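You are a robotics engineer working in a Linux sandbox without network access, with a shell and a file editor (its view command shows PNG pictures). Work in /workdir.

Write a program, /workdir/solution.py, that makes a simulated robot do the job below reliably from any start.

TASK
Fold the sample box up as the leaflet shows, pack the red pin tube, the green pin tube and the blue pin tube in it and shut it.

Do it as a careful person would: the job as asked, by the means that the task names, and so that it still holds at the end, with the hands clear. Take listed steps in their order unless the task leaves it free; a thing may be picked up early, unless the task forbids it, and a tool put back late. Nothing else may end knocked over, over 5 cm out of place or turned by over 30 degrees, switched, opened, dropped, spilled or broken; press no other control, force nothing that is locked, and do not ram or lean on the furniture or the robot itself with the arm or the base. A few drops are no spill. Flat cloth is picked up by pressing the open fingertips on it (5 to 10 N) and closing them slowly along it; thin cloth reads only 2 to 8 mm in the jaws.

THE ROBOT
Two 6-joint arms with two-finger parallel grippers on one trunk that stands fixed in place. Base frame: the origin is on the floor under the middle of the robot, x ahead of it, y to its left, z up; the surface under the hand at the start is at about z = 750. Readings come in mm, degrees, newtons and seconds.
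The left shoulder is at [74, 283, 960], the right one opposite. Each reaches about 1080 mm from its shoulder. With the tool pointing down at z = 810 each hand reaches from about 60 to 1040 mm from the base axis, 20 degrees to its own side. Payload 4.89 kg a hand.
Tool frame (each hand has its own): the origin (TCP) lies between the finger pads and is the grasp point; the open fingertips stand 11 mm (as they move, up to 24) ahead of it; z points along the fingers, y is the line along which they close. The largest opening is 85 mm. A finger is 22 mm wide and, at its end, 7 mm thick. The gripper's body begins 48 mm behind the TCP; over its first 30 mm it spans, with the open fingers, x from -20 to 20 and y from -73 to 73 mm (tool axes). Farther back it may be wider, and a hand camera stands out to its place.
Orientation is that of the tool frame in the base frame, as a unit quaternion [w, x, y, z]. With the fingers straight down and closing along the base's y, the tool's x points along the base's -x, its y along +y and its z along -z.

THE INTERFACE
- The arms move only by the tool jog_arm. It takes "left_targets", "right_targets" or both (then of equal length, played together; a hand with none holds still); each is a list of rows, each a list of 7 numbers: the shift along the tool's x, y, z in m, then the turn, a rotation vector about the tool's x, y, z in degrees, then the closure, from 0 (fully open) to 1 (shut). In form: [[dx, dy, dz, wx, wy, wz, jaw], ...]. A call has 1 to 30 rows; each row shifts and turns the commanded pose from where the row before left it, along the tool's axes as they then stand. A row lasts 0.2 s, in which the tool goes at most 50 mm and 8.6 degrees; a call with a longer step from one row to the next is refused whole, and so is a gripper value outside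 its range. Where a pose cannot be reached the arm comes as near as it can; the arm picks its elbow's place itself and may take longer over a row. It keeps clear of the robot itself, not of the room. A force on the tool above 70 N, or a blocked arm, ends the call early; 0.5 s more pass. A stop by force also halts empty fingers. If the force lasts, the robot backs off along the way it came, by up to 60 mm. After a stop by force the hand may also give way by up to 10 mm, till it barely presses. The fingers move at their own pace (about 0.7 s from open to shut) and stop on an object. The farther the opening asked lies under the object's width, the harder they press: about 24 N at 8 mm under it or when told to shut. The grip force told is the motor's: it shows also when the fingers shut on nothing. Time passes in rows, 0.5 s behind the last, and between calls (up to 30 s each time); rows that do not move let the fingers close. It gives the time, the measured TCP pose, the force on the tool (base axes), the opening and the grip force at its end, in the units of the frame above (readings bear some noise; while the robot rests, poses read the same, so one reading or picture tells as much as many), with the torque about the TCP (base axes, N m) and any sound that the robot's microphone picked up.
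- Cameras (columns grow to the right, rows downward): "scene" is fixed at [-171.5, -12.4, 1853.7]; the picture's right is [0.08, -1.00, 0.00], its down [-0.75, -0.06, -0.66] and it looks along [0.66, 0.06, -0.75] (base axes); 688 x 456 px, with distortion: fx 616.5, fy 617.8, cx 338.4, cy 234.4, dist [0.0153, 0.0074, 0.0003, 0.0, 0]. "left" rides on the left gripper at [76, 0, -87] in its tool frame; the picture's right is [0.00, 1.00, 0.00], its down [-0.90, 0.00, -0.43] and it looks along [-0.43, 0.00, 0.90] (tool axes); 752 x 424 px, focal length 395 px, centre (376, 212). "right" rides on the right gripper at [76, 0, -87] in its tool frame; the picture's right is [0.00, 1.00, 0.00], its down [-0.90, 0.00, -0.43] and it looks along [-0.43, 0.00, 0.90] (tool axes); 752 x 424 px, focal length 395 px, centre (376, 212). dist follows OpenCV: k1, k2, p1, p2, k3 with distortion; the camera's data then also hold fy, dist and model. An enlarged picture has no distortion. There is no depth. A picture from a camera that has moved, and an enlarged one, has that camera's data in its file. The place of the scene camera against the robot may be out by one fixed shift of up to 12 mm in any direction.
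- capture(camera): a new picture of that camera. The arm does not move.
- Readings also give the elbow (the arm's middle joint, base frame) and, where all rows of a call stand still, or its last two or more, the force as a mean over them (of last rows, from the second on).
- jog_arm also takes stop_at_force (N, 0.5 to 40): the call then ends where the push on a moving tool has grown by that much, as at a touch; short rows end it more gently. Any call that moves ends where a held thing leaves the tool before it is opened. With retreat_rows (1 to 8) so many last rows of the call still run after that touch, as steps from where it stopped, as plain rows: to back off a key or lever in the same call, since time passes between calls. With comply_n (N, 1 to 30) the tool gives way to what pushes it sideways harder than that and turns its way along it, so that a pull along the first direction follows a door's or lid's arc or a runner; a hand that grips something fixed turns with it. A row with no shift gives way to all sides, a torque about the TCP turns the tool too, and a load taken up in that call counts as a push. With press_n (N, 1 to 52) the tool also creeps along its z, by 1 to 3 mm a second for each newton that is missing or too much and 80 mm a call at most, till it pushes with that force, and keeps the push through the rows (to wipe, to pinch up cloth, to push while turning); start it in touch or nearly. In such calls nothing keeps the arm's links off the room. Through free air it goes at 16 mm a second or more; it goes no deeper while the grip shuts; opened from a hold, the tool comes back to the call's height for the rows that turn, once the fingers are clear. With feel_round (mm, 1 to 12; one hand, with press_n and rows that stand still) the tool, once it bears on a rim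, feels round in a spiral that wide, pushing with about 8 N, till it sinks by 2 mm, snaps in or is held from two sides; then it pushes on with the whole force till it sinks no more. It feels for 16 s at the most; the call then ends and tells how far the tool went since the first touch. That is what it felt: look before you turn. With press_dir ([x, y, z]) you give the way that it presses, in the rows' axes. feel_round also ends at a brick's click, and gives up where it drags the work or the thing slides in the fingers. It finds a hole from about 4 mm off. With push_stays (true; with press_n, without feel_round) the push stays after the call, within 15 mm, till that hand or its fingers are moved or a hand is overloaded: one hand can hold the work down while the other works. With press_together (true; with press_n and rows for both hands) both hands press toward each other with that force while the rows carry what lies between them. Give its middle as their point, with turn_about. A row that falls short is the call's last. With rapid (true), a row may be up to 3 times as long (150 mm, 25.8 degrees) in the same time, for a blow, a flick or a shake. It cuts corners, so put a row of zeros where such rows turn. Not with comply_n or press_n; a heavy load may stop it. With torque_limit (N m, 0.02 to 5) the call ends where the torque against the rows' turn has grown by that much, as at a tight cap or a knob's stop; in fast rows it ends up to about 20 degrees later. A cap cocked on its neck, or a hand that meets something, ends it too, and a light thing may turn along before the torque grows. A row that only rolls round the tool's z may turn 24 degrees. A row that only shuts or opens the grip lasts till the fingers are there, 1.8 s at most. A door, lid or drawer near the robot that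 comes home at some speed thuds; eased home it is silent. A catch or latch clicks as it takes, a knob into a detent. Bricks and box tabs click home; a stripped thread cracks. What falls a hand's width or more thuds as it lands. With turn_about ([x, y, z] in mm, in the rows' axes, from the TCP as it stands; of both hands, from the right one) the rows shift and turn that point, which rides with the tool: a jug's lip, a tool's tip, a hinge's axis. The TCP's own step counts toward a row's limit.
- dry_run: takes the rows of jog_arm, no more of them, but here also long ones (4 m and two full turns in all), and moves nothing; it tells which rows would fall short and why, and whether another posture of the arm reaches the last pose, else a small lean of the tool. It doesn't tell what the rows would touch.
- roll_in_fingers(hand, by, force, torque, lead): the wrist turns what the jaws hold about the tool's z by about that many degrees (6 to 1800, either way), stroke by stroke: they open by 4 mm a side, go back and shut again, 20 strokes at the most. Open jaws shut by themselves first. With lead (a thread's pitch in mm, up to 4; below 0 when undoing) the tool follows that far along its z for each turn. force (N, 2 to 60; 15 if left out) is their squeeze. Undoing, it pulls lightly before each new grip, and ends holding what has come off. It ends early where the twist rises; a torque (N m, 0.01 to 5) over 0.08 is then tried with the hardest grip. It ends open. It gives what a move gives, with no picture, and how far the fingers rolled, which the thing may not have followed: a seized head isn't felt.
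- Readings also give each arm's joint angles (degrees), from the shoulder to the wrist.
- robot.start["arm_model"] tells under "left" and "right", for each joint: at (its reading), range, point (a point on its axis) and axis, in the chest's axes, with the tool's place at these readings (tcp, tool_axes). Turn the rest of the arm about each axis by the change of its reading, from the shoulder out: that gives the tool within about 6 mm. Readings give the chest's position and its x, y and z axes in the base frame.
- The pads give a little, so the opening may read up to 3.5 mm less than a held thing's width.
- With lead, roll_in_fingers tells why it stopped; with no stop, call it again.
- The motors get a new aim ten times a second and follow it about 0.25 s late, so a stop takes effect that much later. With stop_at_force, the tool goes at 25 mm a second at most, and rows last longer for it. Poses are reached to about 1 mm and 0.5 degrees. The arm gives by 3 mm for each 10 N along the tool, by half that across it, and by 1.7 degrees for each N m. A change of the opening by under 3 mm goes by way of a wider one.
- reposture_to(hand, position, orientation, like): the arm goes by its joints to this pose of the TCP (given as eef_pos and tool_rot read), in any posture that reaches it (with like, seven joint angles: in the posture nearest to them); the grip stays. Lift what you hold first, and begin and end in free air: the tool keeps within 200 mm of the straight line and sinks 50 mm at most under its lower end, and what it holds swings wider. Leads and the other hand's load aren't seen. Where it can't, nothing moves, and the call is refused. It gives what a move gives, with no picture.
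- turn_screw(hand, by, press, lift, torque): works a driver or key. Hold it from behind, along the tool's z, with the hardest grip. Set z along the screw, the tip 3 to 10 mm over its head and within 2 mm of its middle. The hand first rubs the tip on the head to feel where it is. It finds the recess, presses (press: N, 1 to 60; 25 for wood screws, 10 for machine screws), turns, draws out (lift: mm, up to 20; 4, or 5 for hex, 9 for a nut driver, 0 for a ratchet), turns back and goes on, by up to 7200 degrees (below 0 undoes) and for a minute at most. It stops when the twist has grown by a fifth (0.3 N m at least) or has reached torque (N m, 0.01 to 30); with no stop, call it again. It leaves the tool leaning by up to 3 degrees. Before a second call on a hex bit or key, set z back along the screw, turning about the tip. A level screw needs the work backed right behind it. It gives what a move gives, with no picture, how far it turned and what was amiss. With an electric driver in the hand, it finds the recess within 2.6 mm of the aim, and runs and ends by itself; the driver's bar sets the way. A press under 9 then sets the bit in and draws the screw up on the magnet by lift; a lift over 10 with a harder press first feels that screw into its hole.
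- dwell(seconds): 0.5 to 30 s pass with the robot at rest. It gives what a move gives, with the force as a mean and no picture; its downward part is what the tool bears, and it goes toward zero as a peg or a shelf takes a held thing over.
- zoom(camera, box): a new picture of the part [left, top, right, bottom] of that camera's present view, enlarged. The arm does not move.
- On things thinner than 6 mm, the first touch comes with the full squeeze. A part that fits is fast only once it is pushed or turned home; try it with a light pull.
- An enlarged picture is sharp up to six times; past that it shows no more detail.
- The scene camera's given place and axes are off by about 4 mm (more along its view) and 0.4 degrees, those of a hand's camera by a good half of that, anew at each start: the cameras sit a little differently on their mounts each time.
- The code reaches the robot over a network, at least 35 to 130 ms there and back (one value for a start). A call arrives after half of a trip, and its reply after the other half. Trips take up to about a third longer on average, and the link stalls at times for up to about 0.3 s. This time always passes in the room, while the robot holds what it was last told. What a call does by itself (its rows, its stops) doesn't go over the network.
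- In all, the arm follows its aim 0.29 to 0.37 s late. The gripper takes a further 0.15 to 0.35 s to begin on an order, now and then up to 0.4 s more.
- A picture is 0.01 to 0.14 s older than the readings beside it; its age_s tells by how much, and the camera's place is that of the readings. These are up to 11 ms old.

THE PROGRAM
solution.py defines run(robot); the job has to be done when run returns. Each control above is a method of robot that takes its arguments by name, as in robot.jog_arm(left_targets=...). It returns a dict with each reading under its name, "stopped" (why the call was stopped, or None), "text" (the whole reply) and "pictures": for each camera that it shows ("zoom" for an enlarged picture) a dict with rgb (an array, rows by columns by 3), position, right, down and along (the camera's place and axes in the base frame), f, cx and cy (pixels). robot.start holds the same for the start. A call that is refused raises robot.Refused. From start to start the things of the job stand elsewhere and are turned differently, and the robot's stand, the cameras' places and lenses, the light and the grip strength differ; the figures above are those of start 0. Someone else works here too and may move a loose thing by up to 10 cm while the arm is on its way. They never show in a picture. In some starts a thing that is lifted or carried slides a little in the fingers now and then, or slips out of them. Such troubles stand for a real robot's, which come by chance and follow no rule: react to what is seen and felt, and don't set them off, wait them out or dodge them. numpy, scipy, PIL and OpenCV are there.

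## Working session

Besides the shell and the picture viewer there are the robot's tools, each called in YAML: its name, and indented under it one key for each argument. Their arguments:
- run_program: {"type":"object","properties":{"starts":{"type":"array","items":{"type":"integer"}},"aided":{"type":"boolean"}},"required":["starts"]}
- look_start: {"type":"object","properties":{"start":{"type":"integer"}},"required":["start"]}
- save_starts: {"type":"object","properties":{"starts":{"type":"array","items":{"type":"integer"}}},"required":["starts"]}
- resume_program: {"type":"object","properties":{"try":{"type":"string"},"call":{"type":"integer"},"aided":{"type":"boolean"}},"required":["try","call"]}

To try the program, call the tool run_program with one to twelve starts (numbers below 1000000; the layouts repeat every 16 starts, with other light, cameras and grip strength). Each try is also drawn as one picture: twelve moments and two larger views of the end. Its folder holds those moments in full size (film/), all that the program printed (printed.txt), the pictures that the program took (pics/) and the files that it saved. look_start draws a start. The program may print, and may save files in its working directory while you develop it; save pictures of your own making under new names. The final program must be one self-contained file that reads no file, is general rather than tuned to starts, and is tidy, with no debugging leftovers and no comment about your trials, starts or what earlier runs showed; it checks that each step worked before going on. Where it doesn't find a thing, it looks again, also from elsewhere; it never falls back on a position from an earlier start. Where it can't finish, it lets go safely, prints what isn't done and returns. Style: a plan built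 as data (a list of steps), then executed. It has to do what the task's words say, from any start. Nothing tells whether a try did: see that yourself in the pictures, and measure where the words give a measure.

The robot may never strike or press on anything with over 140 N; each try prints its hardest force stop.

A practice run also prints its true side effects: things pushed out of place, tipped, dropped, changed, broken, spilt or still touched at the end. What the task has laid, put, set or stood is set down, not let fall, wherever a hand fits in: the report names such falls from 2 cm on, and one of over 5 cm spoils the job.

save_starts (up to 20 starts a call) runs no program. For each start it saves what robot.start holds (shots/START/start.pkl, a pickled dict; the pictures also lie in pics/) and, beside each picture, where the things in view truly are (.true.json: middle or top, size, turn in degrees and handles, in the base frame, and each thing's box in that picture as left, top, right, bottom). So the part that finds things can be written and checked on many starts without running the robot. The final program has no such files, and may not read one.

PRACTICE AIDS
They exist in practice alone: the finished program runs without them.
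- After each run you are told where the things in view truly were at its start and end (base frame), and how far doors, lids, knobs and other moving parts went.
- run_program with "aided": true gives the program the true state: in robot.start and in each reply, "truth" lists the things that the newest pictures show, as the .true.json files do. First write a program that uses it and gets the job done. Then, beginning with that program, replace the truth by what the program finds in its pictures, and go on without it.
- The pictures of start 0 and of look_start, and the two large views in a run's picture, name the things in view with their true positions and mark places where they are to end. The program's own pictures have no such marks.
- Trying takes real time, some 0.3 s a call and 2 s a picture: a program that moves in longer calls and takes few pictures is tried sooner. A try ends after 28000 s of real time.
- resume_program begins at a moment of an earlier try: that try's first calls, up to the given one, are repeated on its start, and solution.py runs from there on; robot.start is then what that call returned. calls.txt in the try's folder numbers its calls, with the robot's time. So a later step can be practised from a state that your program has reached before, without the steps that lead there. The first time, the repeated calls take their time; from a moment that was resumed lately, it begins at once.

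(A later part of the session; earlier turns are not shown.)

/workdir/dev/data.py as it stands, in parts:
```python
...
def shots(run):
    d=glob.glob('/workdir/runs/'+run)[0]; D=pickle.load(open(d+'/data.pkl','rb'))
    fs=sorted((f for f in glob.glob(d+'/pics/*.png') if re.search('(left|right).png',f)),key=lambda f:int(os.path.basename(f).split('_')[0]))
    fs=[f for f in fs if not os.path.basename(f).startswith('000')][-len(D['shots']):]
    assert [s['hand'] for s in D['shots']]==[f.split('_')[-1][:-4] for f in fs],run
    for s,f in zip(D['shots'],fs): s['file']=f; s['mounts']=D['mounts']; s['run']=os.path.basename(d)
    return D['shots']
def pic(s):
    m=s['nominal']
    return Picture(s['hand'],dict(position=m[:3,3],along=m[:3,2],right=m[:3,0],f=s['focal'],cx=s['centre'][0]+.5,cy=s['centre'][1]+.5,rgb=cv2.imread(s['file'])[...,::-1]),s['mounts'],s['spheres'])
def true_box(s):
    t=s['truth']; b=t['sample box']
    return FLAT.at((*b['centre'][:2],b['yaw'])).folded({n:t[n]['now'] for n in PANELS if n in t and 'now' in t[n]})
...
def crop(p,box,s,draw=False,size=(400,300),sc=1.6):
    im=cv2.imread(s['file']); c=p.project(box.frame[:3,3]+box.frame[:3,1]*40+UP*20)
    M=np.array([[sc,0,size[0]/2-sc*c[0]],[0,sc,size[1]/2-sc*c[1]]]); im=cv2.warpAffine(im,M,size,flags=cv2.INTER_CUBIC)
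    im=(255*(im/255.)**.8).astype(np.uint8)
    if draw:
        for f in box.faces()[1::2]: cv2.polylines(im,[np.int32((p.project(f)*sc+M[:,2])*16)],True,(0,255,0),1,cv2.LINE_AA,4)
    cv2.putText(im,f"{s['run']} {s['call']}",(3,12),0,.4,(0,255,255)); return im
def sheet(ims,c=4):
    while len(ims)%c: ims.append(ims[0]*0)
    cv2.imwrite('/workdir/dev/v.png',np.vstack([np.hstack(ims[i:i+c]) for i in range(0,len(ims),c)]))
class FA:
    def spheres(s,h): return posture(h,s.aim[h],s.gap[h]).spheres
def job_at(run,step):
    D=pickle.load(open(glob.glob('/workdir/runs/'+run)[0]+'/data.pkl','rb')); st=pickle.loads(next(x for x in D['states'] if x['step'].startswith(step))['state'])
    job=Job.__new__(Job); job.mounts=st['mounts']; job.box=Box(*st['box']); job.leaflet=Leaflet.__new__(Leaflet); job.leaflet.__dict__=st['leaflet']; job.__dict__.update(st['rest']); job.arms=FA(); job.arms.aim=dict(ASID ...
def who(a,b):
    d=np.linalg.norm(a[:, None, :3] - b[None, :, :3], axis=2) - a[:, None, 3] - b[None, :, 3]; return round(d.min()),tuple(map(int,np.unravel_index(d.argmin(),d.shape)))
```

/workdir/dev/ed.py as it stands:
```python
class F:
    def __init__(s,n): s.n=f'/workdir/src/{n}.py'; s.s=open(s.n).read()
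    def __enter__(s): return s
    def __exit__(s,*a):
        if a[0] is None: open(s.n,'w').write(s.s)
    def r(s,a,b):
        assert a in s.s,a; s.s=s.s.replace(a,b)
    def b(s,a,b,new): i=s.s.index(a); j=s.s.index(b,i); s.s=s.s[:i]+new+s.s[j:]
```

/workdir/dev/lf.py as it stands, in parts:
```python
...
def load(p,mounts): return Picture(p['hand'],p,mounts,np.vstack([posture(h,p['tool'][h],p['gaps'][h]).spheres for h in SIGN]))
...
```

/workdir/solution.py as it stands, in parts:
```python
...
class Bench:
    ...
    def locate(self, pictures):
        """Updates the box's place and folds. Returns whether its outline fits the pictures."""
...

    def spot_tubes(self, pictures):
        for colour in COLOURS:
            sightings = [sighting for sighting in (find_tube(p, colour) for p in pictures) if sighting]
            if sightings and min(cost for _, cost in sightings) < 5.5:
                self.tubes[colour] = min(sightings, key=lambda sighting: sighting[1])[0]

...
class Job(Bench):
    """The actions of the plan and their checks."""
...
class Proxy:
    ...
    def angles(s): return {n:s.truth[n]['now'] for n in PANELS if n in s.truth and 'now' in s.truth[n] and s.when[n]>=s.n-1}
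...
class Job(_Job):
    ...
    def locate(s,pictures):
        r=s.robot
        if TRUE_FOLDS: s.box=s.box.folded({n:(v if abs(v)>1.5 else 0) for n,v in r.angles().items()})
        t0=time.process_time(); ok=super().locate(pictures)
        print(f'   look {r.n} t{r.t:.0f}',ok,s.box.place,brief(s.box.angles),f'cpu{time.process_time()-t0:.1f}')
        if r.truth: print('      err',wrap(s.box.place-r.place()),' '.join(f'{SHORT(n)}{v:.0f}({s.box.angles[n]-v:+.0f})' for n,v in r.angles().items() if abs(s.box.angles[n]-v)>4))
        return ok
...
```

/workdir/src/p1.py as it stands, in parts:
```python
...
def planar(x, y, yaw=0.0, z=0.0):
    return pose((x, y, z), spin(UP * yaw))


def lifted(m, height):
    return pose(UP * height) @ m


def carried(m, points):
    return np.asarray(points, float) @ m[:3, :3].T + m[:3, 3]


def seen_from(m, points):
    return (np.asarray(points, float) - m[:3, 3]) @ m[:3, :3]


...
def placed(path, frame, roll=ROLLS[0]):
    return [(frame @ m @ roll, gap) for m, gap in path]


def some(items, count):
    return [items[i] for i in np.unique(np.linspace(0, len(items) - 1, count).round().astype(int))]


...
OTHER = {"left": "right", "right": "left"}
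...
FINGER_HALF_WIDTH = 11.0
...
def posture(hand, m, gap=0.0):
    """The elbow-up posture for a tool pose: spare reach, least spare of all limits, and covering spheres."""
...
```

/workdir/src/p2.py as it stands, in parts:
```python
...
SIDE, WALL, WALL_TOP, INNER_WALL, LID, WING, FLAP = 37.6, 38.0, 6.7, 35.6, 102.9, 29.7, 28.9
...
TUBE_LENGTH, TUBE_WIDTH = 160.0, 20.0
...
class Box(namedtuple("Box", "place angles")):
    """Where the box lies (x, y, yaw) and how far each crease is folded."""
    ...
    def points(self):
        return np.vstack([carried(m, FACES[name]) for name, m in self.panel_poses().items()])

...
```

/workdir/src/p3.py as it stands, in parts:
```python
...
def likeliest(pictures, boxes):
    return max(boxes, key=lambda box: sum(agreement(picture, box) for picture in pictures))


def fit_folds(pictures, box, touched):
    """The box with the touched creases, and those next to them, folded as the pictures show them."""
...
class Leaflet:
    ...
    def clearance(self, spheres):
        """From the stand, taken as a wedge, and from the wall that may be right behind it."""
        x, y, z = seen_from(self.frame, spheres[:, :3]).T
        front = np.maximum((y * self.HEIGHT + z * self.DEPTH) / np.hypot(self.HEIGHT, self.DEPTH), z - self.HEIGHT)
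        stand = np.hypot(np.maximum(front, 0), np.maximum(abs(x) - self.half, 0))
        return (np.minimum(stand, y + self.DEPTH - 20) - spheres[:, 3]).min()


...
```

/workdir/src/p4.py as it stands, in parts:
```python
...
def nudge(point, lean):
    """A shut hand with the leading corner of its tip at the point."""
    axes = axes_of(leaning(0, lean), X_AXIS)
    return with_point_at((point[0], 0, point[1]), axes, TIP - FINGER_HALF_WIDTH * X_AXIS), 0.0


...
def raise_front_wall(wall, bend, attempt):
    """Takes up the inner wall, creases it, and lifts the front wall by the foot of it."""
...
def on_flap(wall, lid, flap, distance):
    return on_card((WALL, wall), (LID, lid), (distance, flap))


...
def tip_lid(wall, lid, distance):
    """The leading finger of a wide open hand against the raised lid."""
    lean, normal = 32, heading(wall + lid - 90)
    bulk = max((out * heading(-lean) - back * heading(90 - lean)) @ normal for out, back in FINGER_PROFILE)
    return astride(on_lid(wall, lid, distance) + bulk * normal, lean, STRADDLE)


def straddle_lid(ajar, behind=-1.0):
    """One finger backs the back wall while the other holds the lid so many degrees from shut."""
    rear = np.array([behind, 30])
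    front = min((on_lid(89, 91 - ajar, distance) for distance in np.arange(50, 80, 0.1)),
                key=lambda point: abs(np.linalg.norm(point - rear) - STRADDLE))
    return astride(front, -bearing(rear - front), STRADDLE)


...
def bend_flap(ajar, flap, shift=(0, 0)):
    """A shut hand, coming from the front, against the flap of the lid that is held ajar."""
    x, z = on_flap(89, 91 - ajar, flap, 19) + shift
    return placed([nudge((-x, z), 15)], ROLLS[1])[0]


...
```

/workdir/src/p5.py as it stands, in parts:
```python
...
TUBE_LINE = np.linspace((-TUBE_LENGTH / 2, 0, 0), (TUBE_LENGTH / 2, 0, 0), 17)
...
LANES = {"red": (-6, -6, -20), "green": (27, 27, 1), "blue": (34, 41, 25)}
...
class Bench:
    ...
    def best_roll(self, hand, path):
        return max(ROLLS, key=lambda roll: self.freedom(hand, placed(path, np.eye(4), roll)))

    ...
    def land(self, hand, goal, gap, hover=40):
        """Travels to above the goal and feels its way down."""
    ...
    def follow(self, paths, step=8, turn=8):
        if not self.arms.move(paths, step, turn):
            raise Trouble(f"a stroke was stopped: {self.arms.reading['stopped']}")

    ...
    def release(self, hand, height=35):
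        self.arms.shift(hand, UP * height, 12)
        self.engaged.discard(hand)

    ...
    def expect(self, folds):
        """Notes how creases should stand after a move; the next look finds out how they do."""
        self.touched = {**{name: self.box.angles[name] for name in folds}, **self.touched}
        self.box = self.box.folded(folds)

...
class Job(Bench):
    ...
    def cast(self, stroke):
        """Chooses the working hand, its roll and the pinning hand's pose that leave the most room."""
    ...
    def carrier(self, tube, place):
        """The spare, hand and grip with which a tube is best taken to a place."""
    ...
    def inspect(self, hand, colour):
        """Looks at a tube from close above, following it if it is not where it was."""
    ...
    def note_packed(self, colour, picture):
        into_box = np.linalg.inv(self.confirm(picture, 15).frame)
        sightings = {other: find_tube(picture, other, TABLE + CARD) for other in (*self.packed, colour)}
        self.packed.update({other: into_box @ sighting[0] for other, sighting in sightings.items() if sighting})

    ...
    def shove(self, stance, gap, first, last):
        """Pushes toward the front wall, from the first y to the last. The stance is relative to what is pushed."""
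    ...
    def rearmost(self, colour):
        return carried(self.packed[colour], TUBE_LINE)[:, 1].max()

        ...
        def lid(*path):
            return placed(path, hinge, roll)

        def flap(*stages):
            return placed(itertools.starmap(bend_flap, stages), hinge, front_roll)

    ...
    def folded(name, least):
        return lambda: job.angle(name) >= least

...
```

```bash
cd /workdir/dev; ./l 060_start6 "stand the front" | sed -E 's/\.0//g; s/cpu[0-9.]+//; s/the force on the tool changed by as much as was asked; the commanded pose now//' | cut -c1-190; grep -h "packed" ../runs/060_start{0,1,2,3,4,5,7,8,9,11,14}/log.txt | grep "'b'" | sed -E 's/np.float64|array//g; s/ +/ /g' | awk 'NR%2==0' | cut -c1-170
```

```text
## 370 stand the front wall up
 cast 50 right [-0 15 4] lean 40 15
 ! 387 stopped in row 5 (right hand): the force on the tool passed its limit at 70 N (the readings are from after the [[0.1, -0.1, 4.1], [-0.3, -0.9, 1.2]]
stand the front wall up: a stroke was stopped: stopped in row 5 (right hand): the force on the tool passed its limit at 70 N (the readings are from after the stop); the commanded pose is now
 look 407 t824 [675.1 91.9 -51.4] WT2 IW33 RS86 RFE82 RBE98 LS88 LFE83 LBE94  err [1.1 -1.1 -0.4] 
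 cast 50 left [-0 15 4] lean 40 15
 dry 415 left hand would fall short: row 6, 7, 8, 9 (row 6: the arm would meet the other arm; short by 49 mm and 7 degrees; another posture of the arm reac
 dry 416 left hand would fall short: row 6, 7, 8, 9, 10 (row 6: the arm would meet the other arm; short by 41 mm and 7 degrees; another posture of the arm 
 dry 417 left hand would fall short: row 6, 7, 8, 9, 10, 11 (row 6: the arm would meet the other arm; short by 18 mm and 4 degrees; another posture of the 
 look 444 t890 [675 91.9 -51.4] FW42 WT35 IW4 RS86 RFE82 RBE98 LS88 LFE83 LBE94  err [1 -0.1 -0.4] FW47(-5) WT2(+32) IW32(-28)
## 444 roll the front wall over the ears and lock its tabs
 cast 35 right [-25 46 6] lean 120 40
 ridge 460 opening 9.4 [-76 -53 49] 21
 > 466 heard: click, click
 look 484 t977 [676.1 90.1 -51.5] FW92 WT81 IW94 RS86 RFE82 RBE98 LS88 LFE83 LBE94  err [1.1 -0.9 0.5] WT85(-4) RFE90(-7) LFE90(-6)
## 484 pack the red pin tube
 tube 489 red [483 -52.5 750 ] -105 in box [-8.6 -239.8] ('err', ([-1.2, -1.4, 10 ]), (0.1))
 INJ late [-29.3 -47.4]
pack the red pin tube: the red tube is not in the hand
 look 511 t1021 [676.1 89.8 -51.5] FW92 WT81 IW94 RS86 RFE82 RBE98 LS88 LFE83 LBE94 err [1.1 -1.2 0.5] WT85(-4) RFE90(-7) LFE90(-6)
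 tube 521 red [483.2 -52.7 750 ] -105 in box [-8.6 -239.6] ('err', ([-1.3, -1.6, 10 ]), (-0))
 tube 538 red [670.6 85.2 753 ] -52 in box [0.2 -7.1] ('err', ([-1.2, 1.4, 10 ]), (0.1))
 packed 20.1 [('r', ([-0.1, -5.4]), (-0.4), ([0.7, -5.6]))]
 look 548 t1077 [676.2 89.9 -51.5] FW92 WT81 IW94 RS86 RFE82 RBE98 LS88 LFE83 LBE94 err [1.2 -1.1 0.5] WT85(-4) RFE90(-7) LFE90(-6)
## 548 push the red pin tube to the front
 INJ box [41.9 52.2] 0
 tube 572 red [735.6 83.4 753 ] -57 in box [42 42.5] ('err', ([-1.6, 0.3, 10 ]), (0.2))
push the red pin tube to the front: the box is not where it was
 look 584 t1144 [732.7 81.8 -50.6] FW92 WT81 IW94 RS86 RFE82 RBE98 LS88 LFE83 LBE94 err [0.7 -0.2 0.4] RFE90(-7) LFE90(-6)
 ! 589 stopped in row 8 (right hand):  l [[-0.1, -0.7, -0.6], [-0.5, -0.4, 1.4]]
push the red pin tube to the front: the right hand met something on its way down
 look 604 t1178 [732.9 81.8 -50.6] FW92 WT81 IW94 RS86 RFE82 RBE98 LS88 LFE83 LBE94 err [0.9 -0.2 0.4] RFE90(-7) LFE90(-6)
 ! 609 stopped in row 9 (right hand):  l [[0.1, 0, -0.5], [-0.5, -0.1, 1.3]]
push the red pin tube to the front: the right hand met something on its way down
 look 620 t1207 [733.1 81.6 -50.6] FW92 WT81 IW94 RS86 RFE82 RBE98 LS88 LFE83 LBE94 err [1.1 -0.4 0.4] RFE90(-7) LFE90(-6)
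 ! 625 stopped in row 9 (right hand):  l [[-0.8, -0.6, -0.1], [0.9, -0.2, 1.9]]
push the red pin tube to the front: the right hand met something on its way down
 look 640 t1241 [732.8 81.7 -50.6] FW92 WT81 IW94 RS86 RFE82 RBE98 LS88 LFE83 LBE94 err [0.8 -0.3 0.4] RFE90(-7) LFE90(-6)
 packed 20.0 [('r', ([ 4.9, -19.3]), (-0.0), ([ 3.6, -20.2])), ('g', ([3.4, 1.6]), (1.2), ([1.4, 0.2])), ('b', ([ 2.8, 29.3]), (0.1), ([ 3.3, 27.6]))]
 packed 19.9 [('r', ([ -0.6, -17.7]), (-0.7), ([ 0.3, -19.8])), ('g', ([0.4, 2.8]), (-0.5), ([0., 0.])), ('b', ([-2.4, 28.9]), (1.4), ([-0.4, 25.5]))]
 packed 20.1 [('r', ([ -1.3, -17.9]), (-0.7), ([ -0.5, -18.4])), ('g', ([4. , 0.7]), (0.7), ([0.6, 2.2])), ('b', ([-2.3, 25.2]), (0.0), ([-1.8, 25.1]))]
 packed 20.0 [('r', ([ 3., -22.]), (1.1), ([ 1.5, -20.6])), ('g', ([1. , 1.5]), (0.4), ([2. , 1.1])), ('b', ([-1.8, 24.3]), (-0.1), ([-0.6, 23.6]))]
 packed 19.9 [('r', ([ -1.6, -18.3]), (0.2), ([ -1.4, -18.4])), ('g', ([3.7, 1.3]), (1.1), ([0.7, 2.1])), ('b', ([-1.1, 28.9]), (0.0), ([-1.4, 28.3]))]
 packed 20.1 [('r', ([ -2.1, -20.9]), (0.2), ([ -0.4, -21.2])), ('g', ([2.5, 0.2]), (0.7), ([0. , 1.4])), ('b', ([ 2.1, 24.1]), (0.6), ([ 3.2, 24. ]))]
 packed 19.9 [('r', ([ 4.7, -20.2]), (1.8), ([ 1.1, -18.4])), ('g', ([3.1, 2.7]), (1.0), ([2.9, 2.8])), ('b', ([-0.5, 24.3]), (1.5), ([-0.3, 23.3]))]
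 packed 19.9 [('r', ([ 5.2, -23. ]), (2.8), ([ 1.8, -22.6])), ('g', ([0.8, 0.2]), (1.0), ([ 0.7, -0.7])), ('b', ([ 0.6, 24.9]), (-0.1), ([ 1. , 24.1]))]
 packed 20.0 [('r', ([ 1. , -21.6]), (1.0), ([ -2.4, -21.5])), ('g', ([-0.9, 2. ]), (0.9), ([-0.8, 0.6])), ('b', ([-1.6, 23.1]), (-0.1), ([-2. , 22.5]))]
 packed 20.3 [('r', ([ 0.5, -19.8]), (-0.4), ([ 1.4, -20.5])), ('g', ([0.5, 2.1]), (0.1), ([0.6, 0.8])), ('b', ([ 0.5, 26.2]), (-1.0), ([ 0.9, 25. ]))]
 packed 19.8 [('r', ([ 2.1, -18.6]), (0.9), ([ 2. , -19.1])), ('g', ([2.3, 0.3]), (1.9), ([-1.2, 0.7])), ('b', ([-3. , 25.6]), (-0.3), ([-2.6, 25.2]))]
```

```bash
cd /workdir/dev; sed -n 370,390p ../runs/060_start6/calls.txt | tr '\n' ';'; ls ../runs/060_start6/film; grep -A1 "## .* stand the front" ../runs/0{57,60}*/log.txt | grep cast | sed 's/.*runs.//; s/.log.txt-//' ; grep "! 387" ../runs/060_start6/log.txt; grep "a stroke was stopped" ../runs/060_start6/log.txt; cat > v5.py <<'E'
exec(open('data.py').read())
job=job_at('060_start6','stand'); st=raise_front_wall(0,0,0); c=job.cast(st); print(c.worker,c.roll[0,0],c.score)
print([len(l) for l in st.legs])
hp=posture(OTHER[c.worker],lifted(c.hold,0))
for leg in st.legs:
    print([(round(p.margin),round(p.roll),who(p.spheres,hp.spheres)[0],round((p.spheres[:,2]-p.spheres[:,3])[12:].min()-750),round(job.leaflet.clearance(p.spheres))) for p in (posture(c.worker,m) for m,g in some(placed(leg,job.box.frame,c.roll),4))])
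print({k:(seen_from(job.box.frame,carried(t,TUBE_LINE[[0,-1]]))[:,:2].tolist()) for k,t in job.tubes.items()})
ims=[crop(pic(s),Box(*s['box']),s,size=(600,420),sc=1.4) for s in shots('060_start6') if 365<s['call']<410]
sheet(ims,3)
E
python3 v5.py
```

```text
370 746.0 s capture;371 751.4 s dry_run;372 753.4 s jog_arm;373 753.5 s dry_run;374 760.0 s jog_arm;375 762.6 s jog_arm;376 764.8 s jog_arm;377 764.9 s dry_run;378 767.7 s jog_arm;379 767.9 s capture;380 768.2 s dry_run;381 772.6 s jog_arm;382 774.5 s jog_arm;383 777.1 s jog_arm;384 781.0 s jog_arm;385 783.7 s jog_arm;386 789.5 s jog_arm;387 791.1 s jog_arm;388 793.0 s jog_arm;389 795.9 s jog_arm;390 796.0 s dry_run;00_0s.png
01_52s.png
02_93s.png
03_147s.png
04_219s.png
05_310s.png
06_394s.png
07_544s.png
08_760s.png
09_940s.png
10_1103s.png
11_1252s.png
057_start48   cast 50 right [ 0. 15.  4.] lean 40 15
057_start50   cast 50 right [-0. 15.  4.] lean 20 15
057_start51   cast 50 right [-0. 15.  4.] lean 60 15
057_start52   cast 50 right [ 0. 15.  4.] lean 40 15
057_start53   cast 50 right [ 0. 15.  4.] lean 40 15
057_start54   cast 50 right [ 0. 15.  4.] lean 40 15
057_start57   cast 50 right [-0. 15.  4.] lean 40 15
057_start58   cast 50 right [ 0. 15.  4.] lean 40 15
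057_start60   cast 50 right [-0. 15.  4.] lean 20 15
057_start61   cast 50 right [ 0. 15.  4.] lean 40 15
057_start62   cast 50 right [-0. 15.  4.] lean 20 15
057_start63   cast 50 right [-0. 15.  4.] lean 40 15
060_start0   cast 50 right [ 0. 15.  4.] lean 60 15
060_start1   cast 50 right [-0. 15.  4.] lean 40 15
060_start11   cast 50 right [-0. 15.  4.] lean 60 15
060_start14   cast 50 right [ 0. 15.  4.] lean 20 15
060_start2   cast 50 right [-0. 15.  4.] lean 20 15
060_start4   cast 50 right [-0. 15.  4.] lean 40 15
060_start5   cast 50 right [-0. 15.  4.] lean 40 15
060_start6   cast 50 right [-0. 15.  4.] lean 40 15
060_start7   cast 50 right [-0. 15.  4.] lean 40 15
060_start8   cast 50 right [ 0. 15.  4.] lean 40 15
060_start9   cast 50 right [-0. 15.  4.] lean 40 15
   ! 387 stopped in row 5 (right hand): the force on the tool passed its limit at 70 N (the readings are from after the [[0.1, -0.1, 4.1], [-0.3, -0.9, 1.2]]
stand the front wall up: a stroke was stopped: stopped in row 5 (right hand): the force on the tool passed its limit at 70 N (the readings are from after the stop); the commanded pose is now the measured one
right 1.0 49.5
[8, 14, 8, 20, 13, 18]
[(78, -12, 45, 69, 260), (78, -12, 46, 61, 255), (78, -11, 36, 61, 252), (78, -11, 32, 61, 251)]
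[(78, -11, 32, 61, 251), (78, -11, 31, 65, 253), (78, -11, 27, 75, 258), (78, -12, 45, 80, 266)]
[(78, -12, 45, 69, 260), (78, -12, 46, 61, 255), (78, -11, 36, 61, 252), (78, -11, 32, 61, 251)]
[(78, -11, 32, 61, 251), (78, -11, 29, 73, 257), (78, -11, 14, 84, 260), (78, -12, 45, 84, 268)]
[(76, -12, 96, 62, 256), (76, -12, 80, 71, 257), (76, -12, 64, 85, 263), (76, -11, 48, 88, 261)]
[(76, -12, 86, 88, 269), (71, -12, 98, 65, 259), (71, -11, 75, 82, 267), (72, -11, 46, 88, 265)]
{'red': [[-56.433205969103795, -168.4986553762825], [37.54234207051276, -297.99227054959414]], 'blue': [[231.43755483856197, -191.2363003359437], [258.4019336183894, -33.52478434228515]], 'green': [[70.86845732021129, -252.56368396070627], [230.09428545036582, -236.84313510684908]]}
```

View /workdir/dev/v.png

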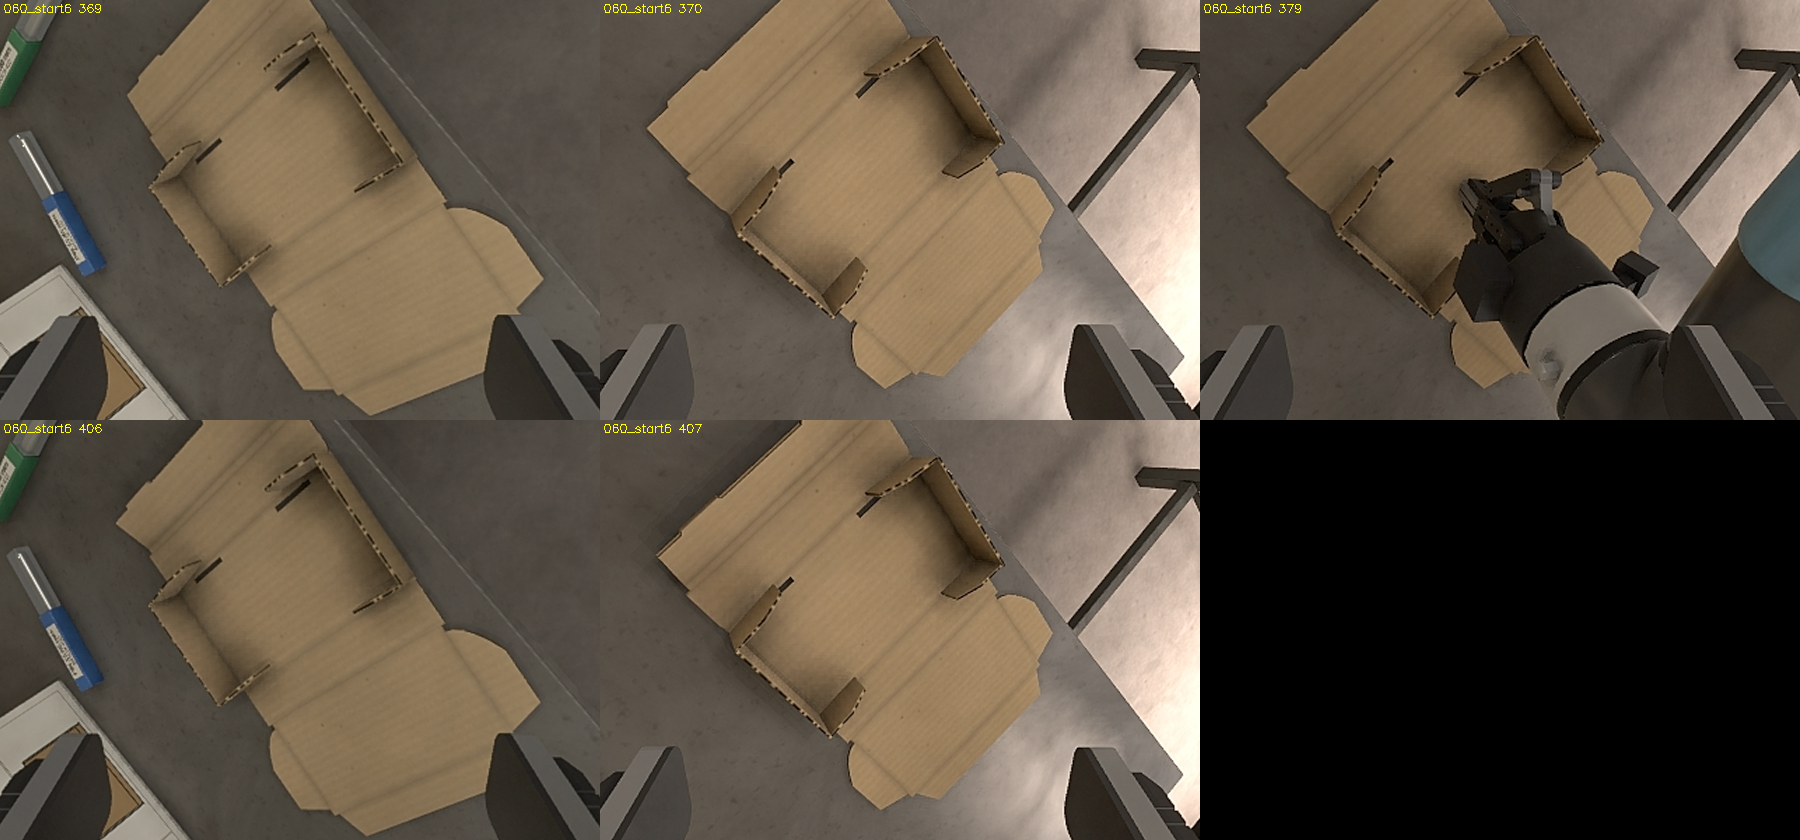

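```bash
cd /workdir/dev; cat > a.py <<'E'
exec(open('ed.py').read())
with F('p4') as f:
    f.r('lowest = 2 * FINGER_HALF_WIDTH * shaft[0] + 0.5','lowest = 2 * FINGER_HALF_WIDTH * shaft[0] + 2')
    f.r('for p in [points[0] + (11, 0), points[0] + (3, 0)] + points]','for p in [*(points[0] + [(11, 8), (11, 6), (11, 3), (9, 0), (3, 0)]), *points]]')
    f.r('for angle in np.linspace(13, 96, 16)]','for angle in np.linspace(14.5, 96, 16)]')
    f.r('[nudge((78, 30), 10), nudge((74, 12), 30)] + arc','[nudge((78, 30), 10)] + [nudge((76, z), 30) for z in (22, 19, 16, 13)] + arc')
    f.r('x, z = on_flap(89, 91 - ajar, flap, 19) + shift','x, z = on_flap(89, 91 - ajar, flap, FLAP - 6) + shift')
with F('p5') as f:
    f.b('        self.follow({rear: lid(tip_lid(90, 46, 70)','        self.follow({rear: lid(straddle_lid(-3))}','''        self.follow({rear: lid(tip_lid(90, 46, 70), tip_lid(90, 56, 70), straddle_lid(28, 3), straddle_lid(22))})
        self.expect({"back wall": 90, "lid": 68})
        front_roll = self.best_roll(front, placed([bend_flap(17, 110)], hinge))
        self.land(front, *flap((24, 20, (-6, 8)))[0], 20)
        self.follow({front: flap((24, 20), (24, 40), (24, 55), (23, 70), (22, 85), (22, 100), (22, 116), (22, 116))}, 5)
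        self.expect({"back wall": 88, "lid": 92, "flap": 88})
        self.follow({rear: lid(*map(straddle_lid, (21, 18, 14, 10, 3))),
                     front: flap((20, 115), (17, 112), (17, 112), (17, 112), (17, 112, (-5, 0)))}, 2, 2)
        self.follow({front: flap((17, 112, (-30, 3)))}, 5)
''')
    f.r('partial(job.fold_on_lid, "flap", 108, 0, 52), folded("flap", 42)','partial(job.fold_on_lid, "flap", 118, 0, 57), folded("flap", 47)')
    f.b('    def close_up(self','    def tuck_ear','''    def revisit(self, colour):
        """Finds out anew where a tube lies in the box."""
        tube = self.tubes[colour] = self.box.frame @ self.packed[colour]
        self.note_packed(colour, self.inspect(self.carrier(tube, tube)[1], colour))

    def close_up(self, colour, attempt):
        """The edges of two spread fingers keep the tube square to the box."""
        self.revisit(colour)
        first, last = self.rearmost(colour) + 7, LANES[colour][2] - attempt
        self.shove(planar(0, TUBE_WIDTH / 2 + FINGER_HALF_WIDTH, 90), 52, first, last)
        self.revisit(colour)

''')
    f.r('''        self.release(hand, 50)
        return hand

''','''        self.release(hand, 50)

''')
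    f.r('''            box = likeliest(pictures, boxes)
''','''            box = shut or likeliest(pictures, [fit_folds(pictures, box, self.touched) for box in boxes])
''')
E
python3 a.py; sed -n '/def locate/,/return False/p' ../src/p5.py
```

```text
    def locate(self, pictures):
        """Updates the box's place and folds. Returns whether its outline fits the pictures."""
        guesses = [self.box] + [self.box.folded(self.touched)] * bool(self.touched)
        for radius in (0, 150):
            boxes = [refine_box(pictures, search_box(pictures, box, radius) if radius else box)[0] for box in guesses]
            shut = fit_lid(pictures, boxes[0]) if self.box.angles["lid"] > 60 else None
            box = shut or likeliest(pictures, [fit_folds(pictures, box, self.touched) for box in boxes])
            for _ in range(3):
                before, (box, share) = box, refine_box(pictures, shut or fit_folds(pictures, box, self.touched))
                if displacement(before, box) < 3:
                    break
            if share >= 0.6:
                self.box, self.touched = box, {}
                return True
        return False
```

```bash
cd /workdir/dev; cat > a.py <<'E'
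exec(open('ed.py').read())
with F('p5') as f:
    f.r('''        self.revisit(colour)
        first, last''','''        if attempt:
            self.revisit(colour)
        first, last''')
E
python3 a.py; cat > v7.py <<'E'
exec(open('data.py').read())
src=open(glob.glob('/workdir/runs/060_start0/solution.py')[0]).read()
import textwrap
exec(textwrap.dedent(src[src.index('    def locate(self'):src.index('    def spot_tubes')])); old=locate
out=[]
for r in sys.argv[2:]:
    S=shots('060_start'+r)
    for i in range(1,len(S)-1):
        if S[i]['why'].startswith('look') and S[i-1]['why'].startswith('pin') and S[i]['box'][1]!=S[i-1]['box'][1]:
            ps=[pic(S[i]),pic(S[i+1])]; tb=true_box(S[i+1]); a0=S[i-1]['box'][1]; t={k:a0[k] for k,v in S[i]['box'][1].items() if v!=a0[k]}; res=[]
            for fn in (old,Job.locate):
                j=Job.__new__(Job); j.box=Box(*S[i]['box']); j.touched=dict(t); t0=time.process_time(); ok=fn(j,ps)
                res.append((ok,{k:j.box.angles[k]-tb.angles[k] for k in t},np.linalg.norm((j.box.place-tb.place)[:2]),time.process_time()-t0))
            out.append((r,S[i]['call'],S[i]['step'],res))
pickle.dump(out,open(sys.argv[1],'wb'))
E
(python3 v7.py /tmp/a.pkl 0 2 4 6 & python3 v7.py /tmp/b.pkl 3 5 8 9; wait); cat > v8.py <<'E'
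import pickle,numpy as np,collections
np.set_printoptions(precision=1,suppress=True)
O=pickle.load(open('/tmp/a.pkl','rb'))+pickle.load(open('/tmp/b.pkl','rb')); R=collections.defaultdict(list)
for r,c,st,res in O:
    for k in res[0][1]: R[st.split()[0],k.replace('left ','').replace('right ','')].append([abs(x[1][k]) for x in res]+[x[3] for x in res])
for k,v in R.items(): v=np.array(v); print(k,len(v),'mean',v.mean(0),'max',v.max(0))
E
python3 v8.py
```

```text
Still running in the background as job /tmp/bash_jobs.1000/ed415e24f036 (pid 10550).
```

```bash
cat /tmp/bash_jobs.1000/ed415e24f036/stdout | tail -60; cat /tmp/bash_jobs.1000/ed415e24f036/rc; cd /workdir; wc -l src/*.py; ls dev
```

```text
  297 src/p1.py
  120 src/p2.py
  306 src/p3.py
  192 src/p4.py
  787 src/p5.py
   42 src/t_collect.py
   88 src/t_dev.py
 1832 total
a.py
a.txt
b.txt
boxm.py
c1.py
c2.py
c3.py
c4.py
c5.py
c6.py
cam.py
data.py
e1.py
e10.py
e11.py
e12.py
e13.py
e14.py
e15.py
e2.py
e3.py
e4.py
e5.py
e6.py
e7.py
e8.py
e9.py
ed.py
f
fake.py
fk
g1.py
kin.py
l
lay.py
leaflets.pkl
lf.py
lib0.py
mk
s
sc0.png
sc1.png
sc2.png
sc3.png
show.py
sm
top.py
tr.py
v.png
v1.py
v2.py
v3.py
v4.py
v5.py
v6.py
v7.py
w.png
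x1.py
x2.py
x3.pycat: /tmp/bash_jobs.1000/ed415e24f036/rc: No such file or directory
```

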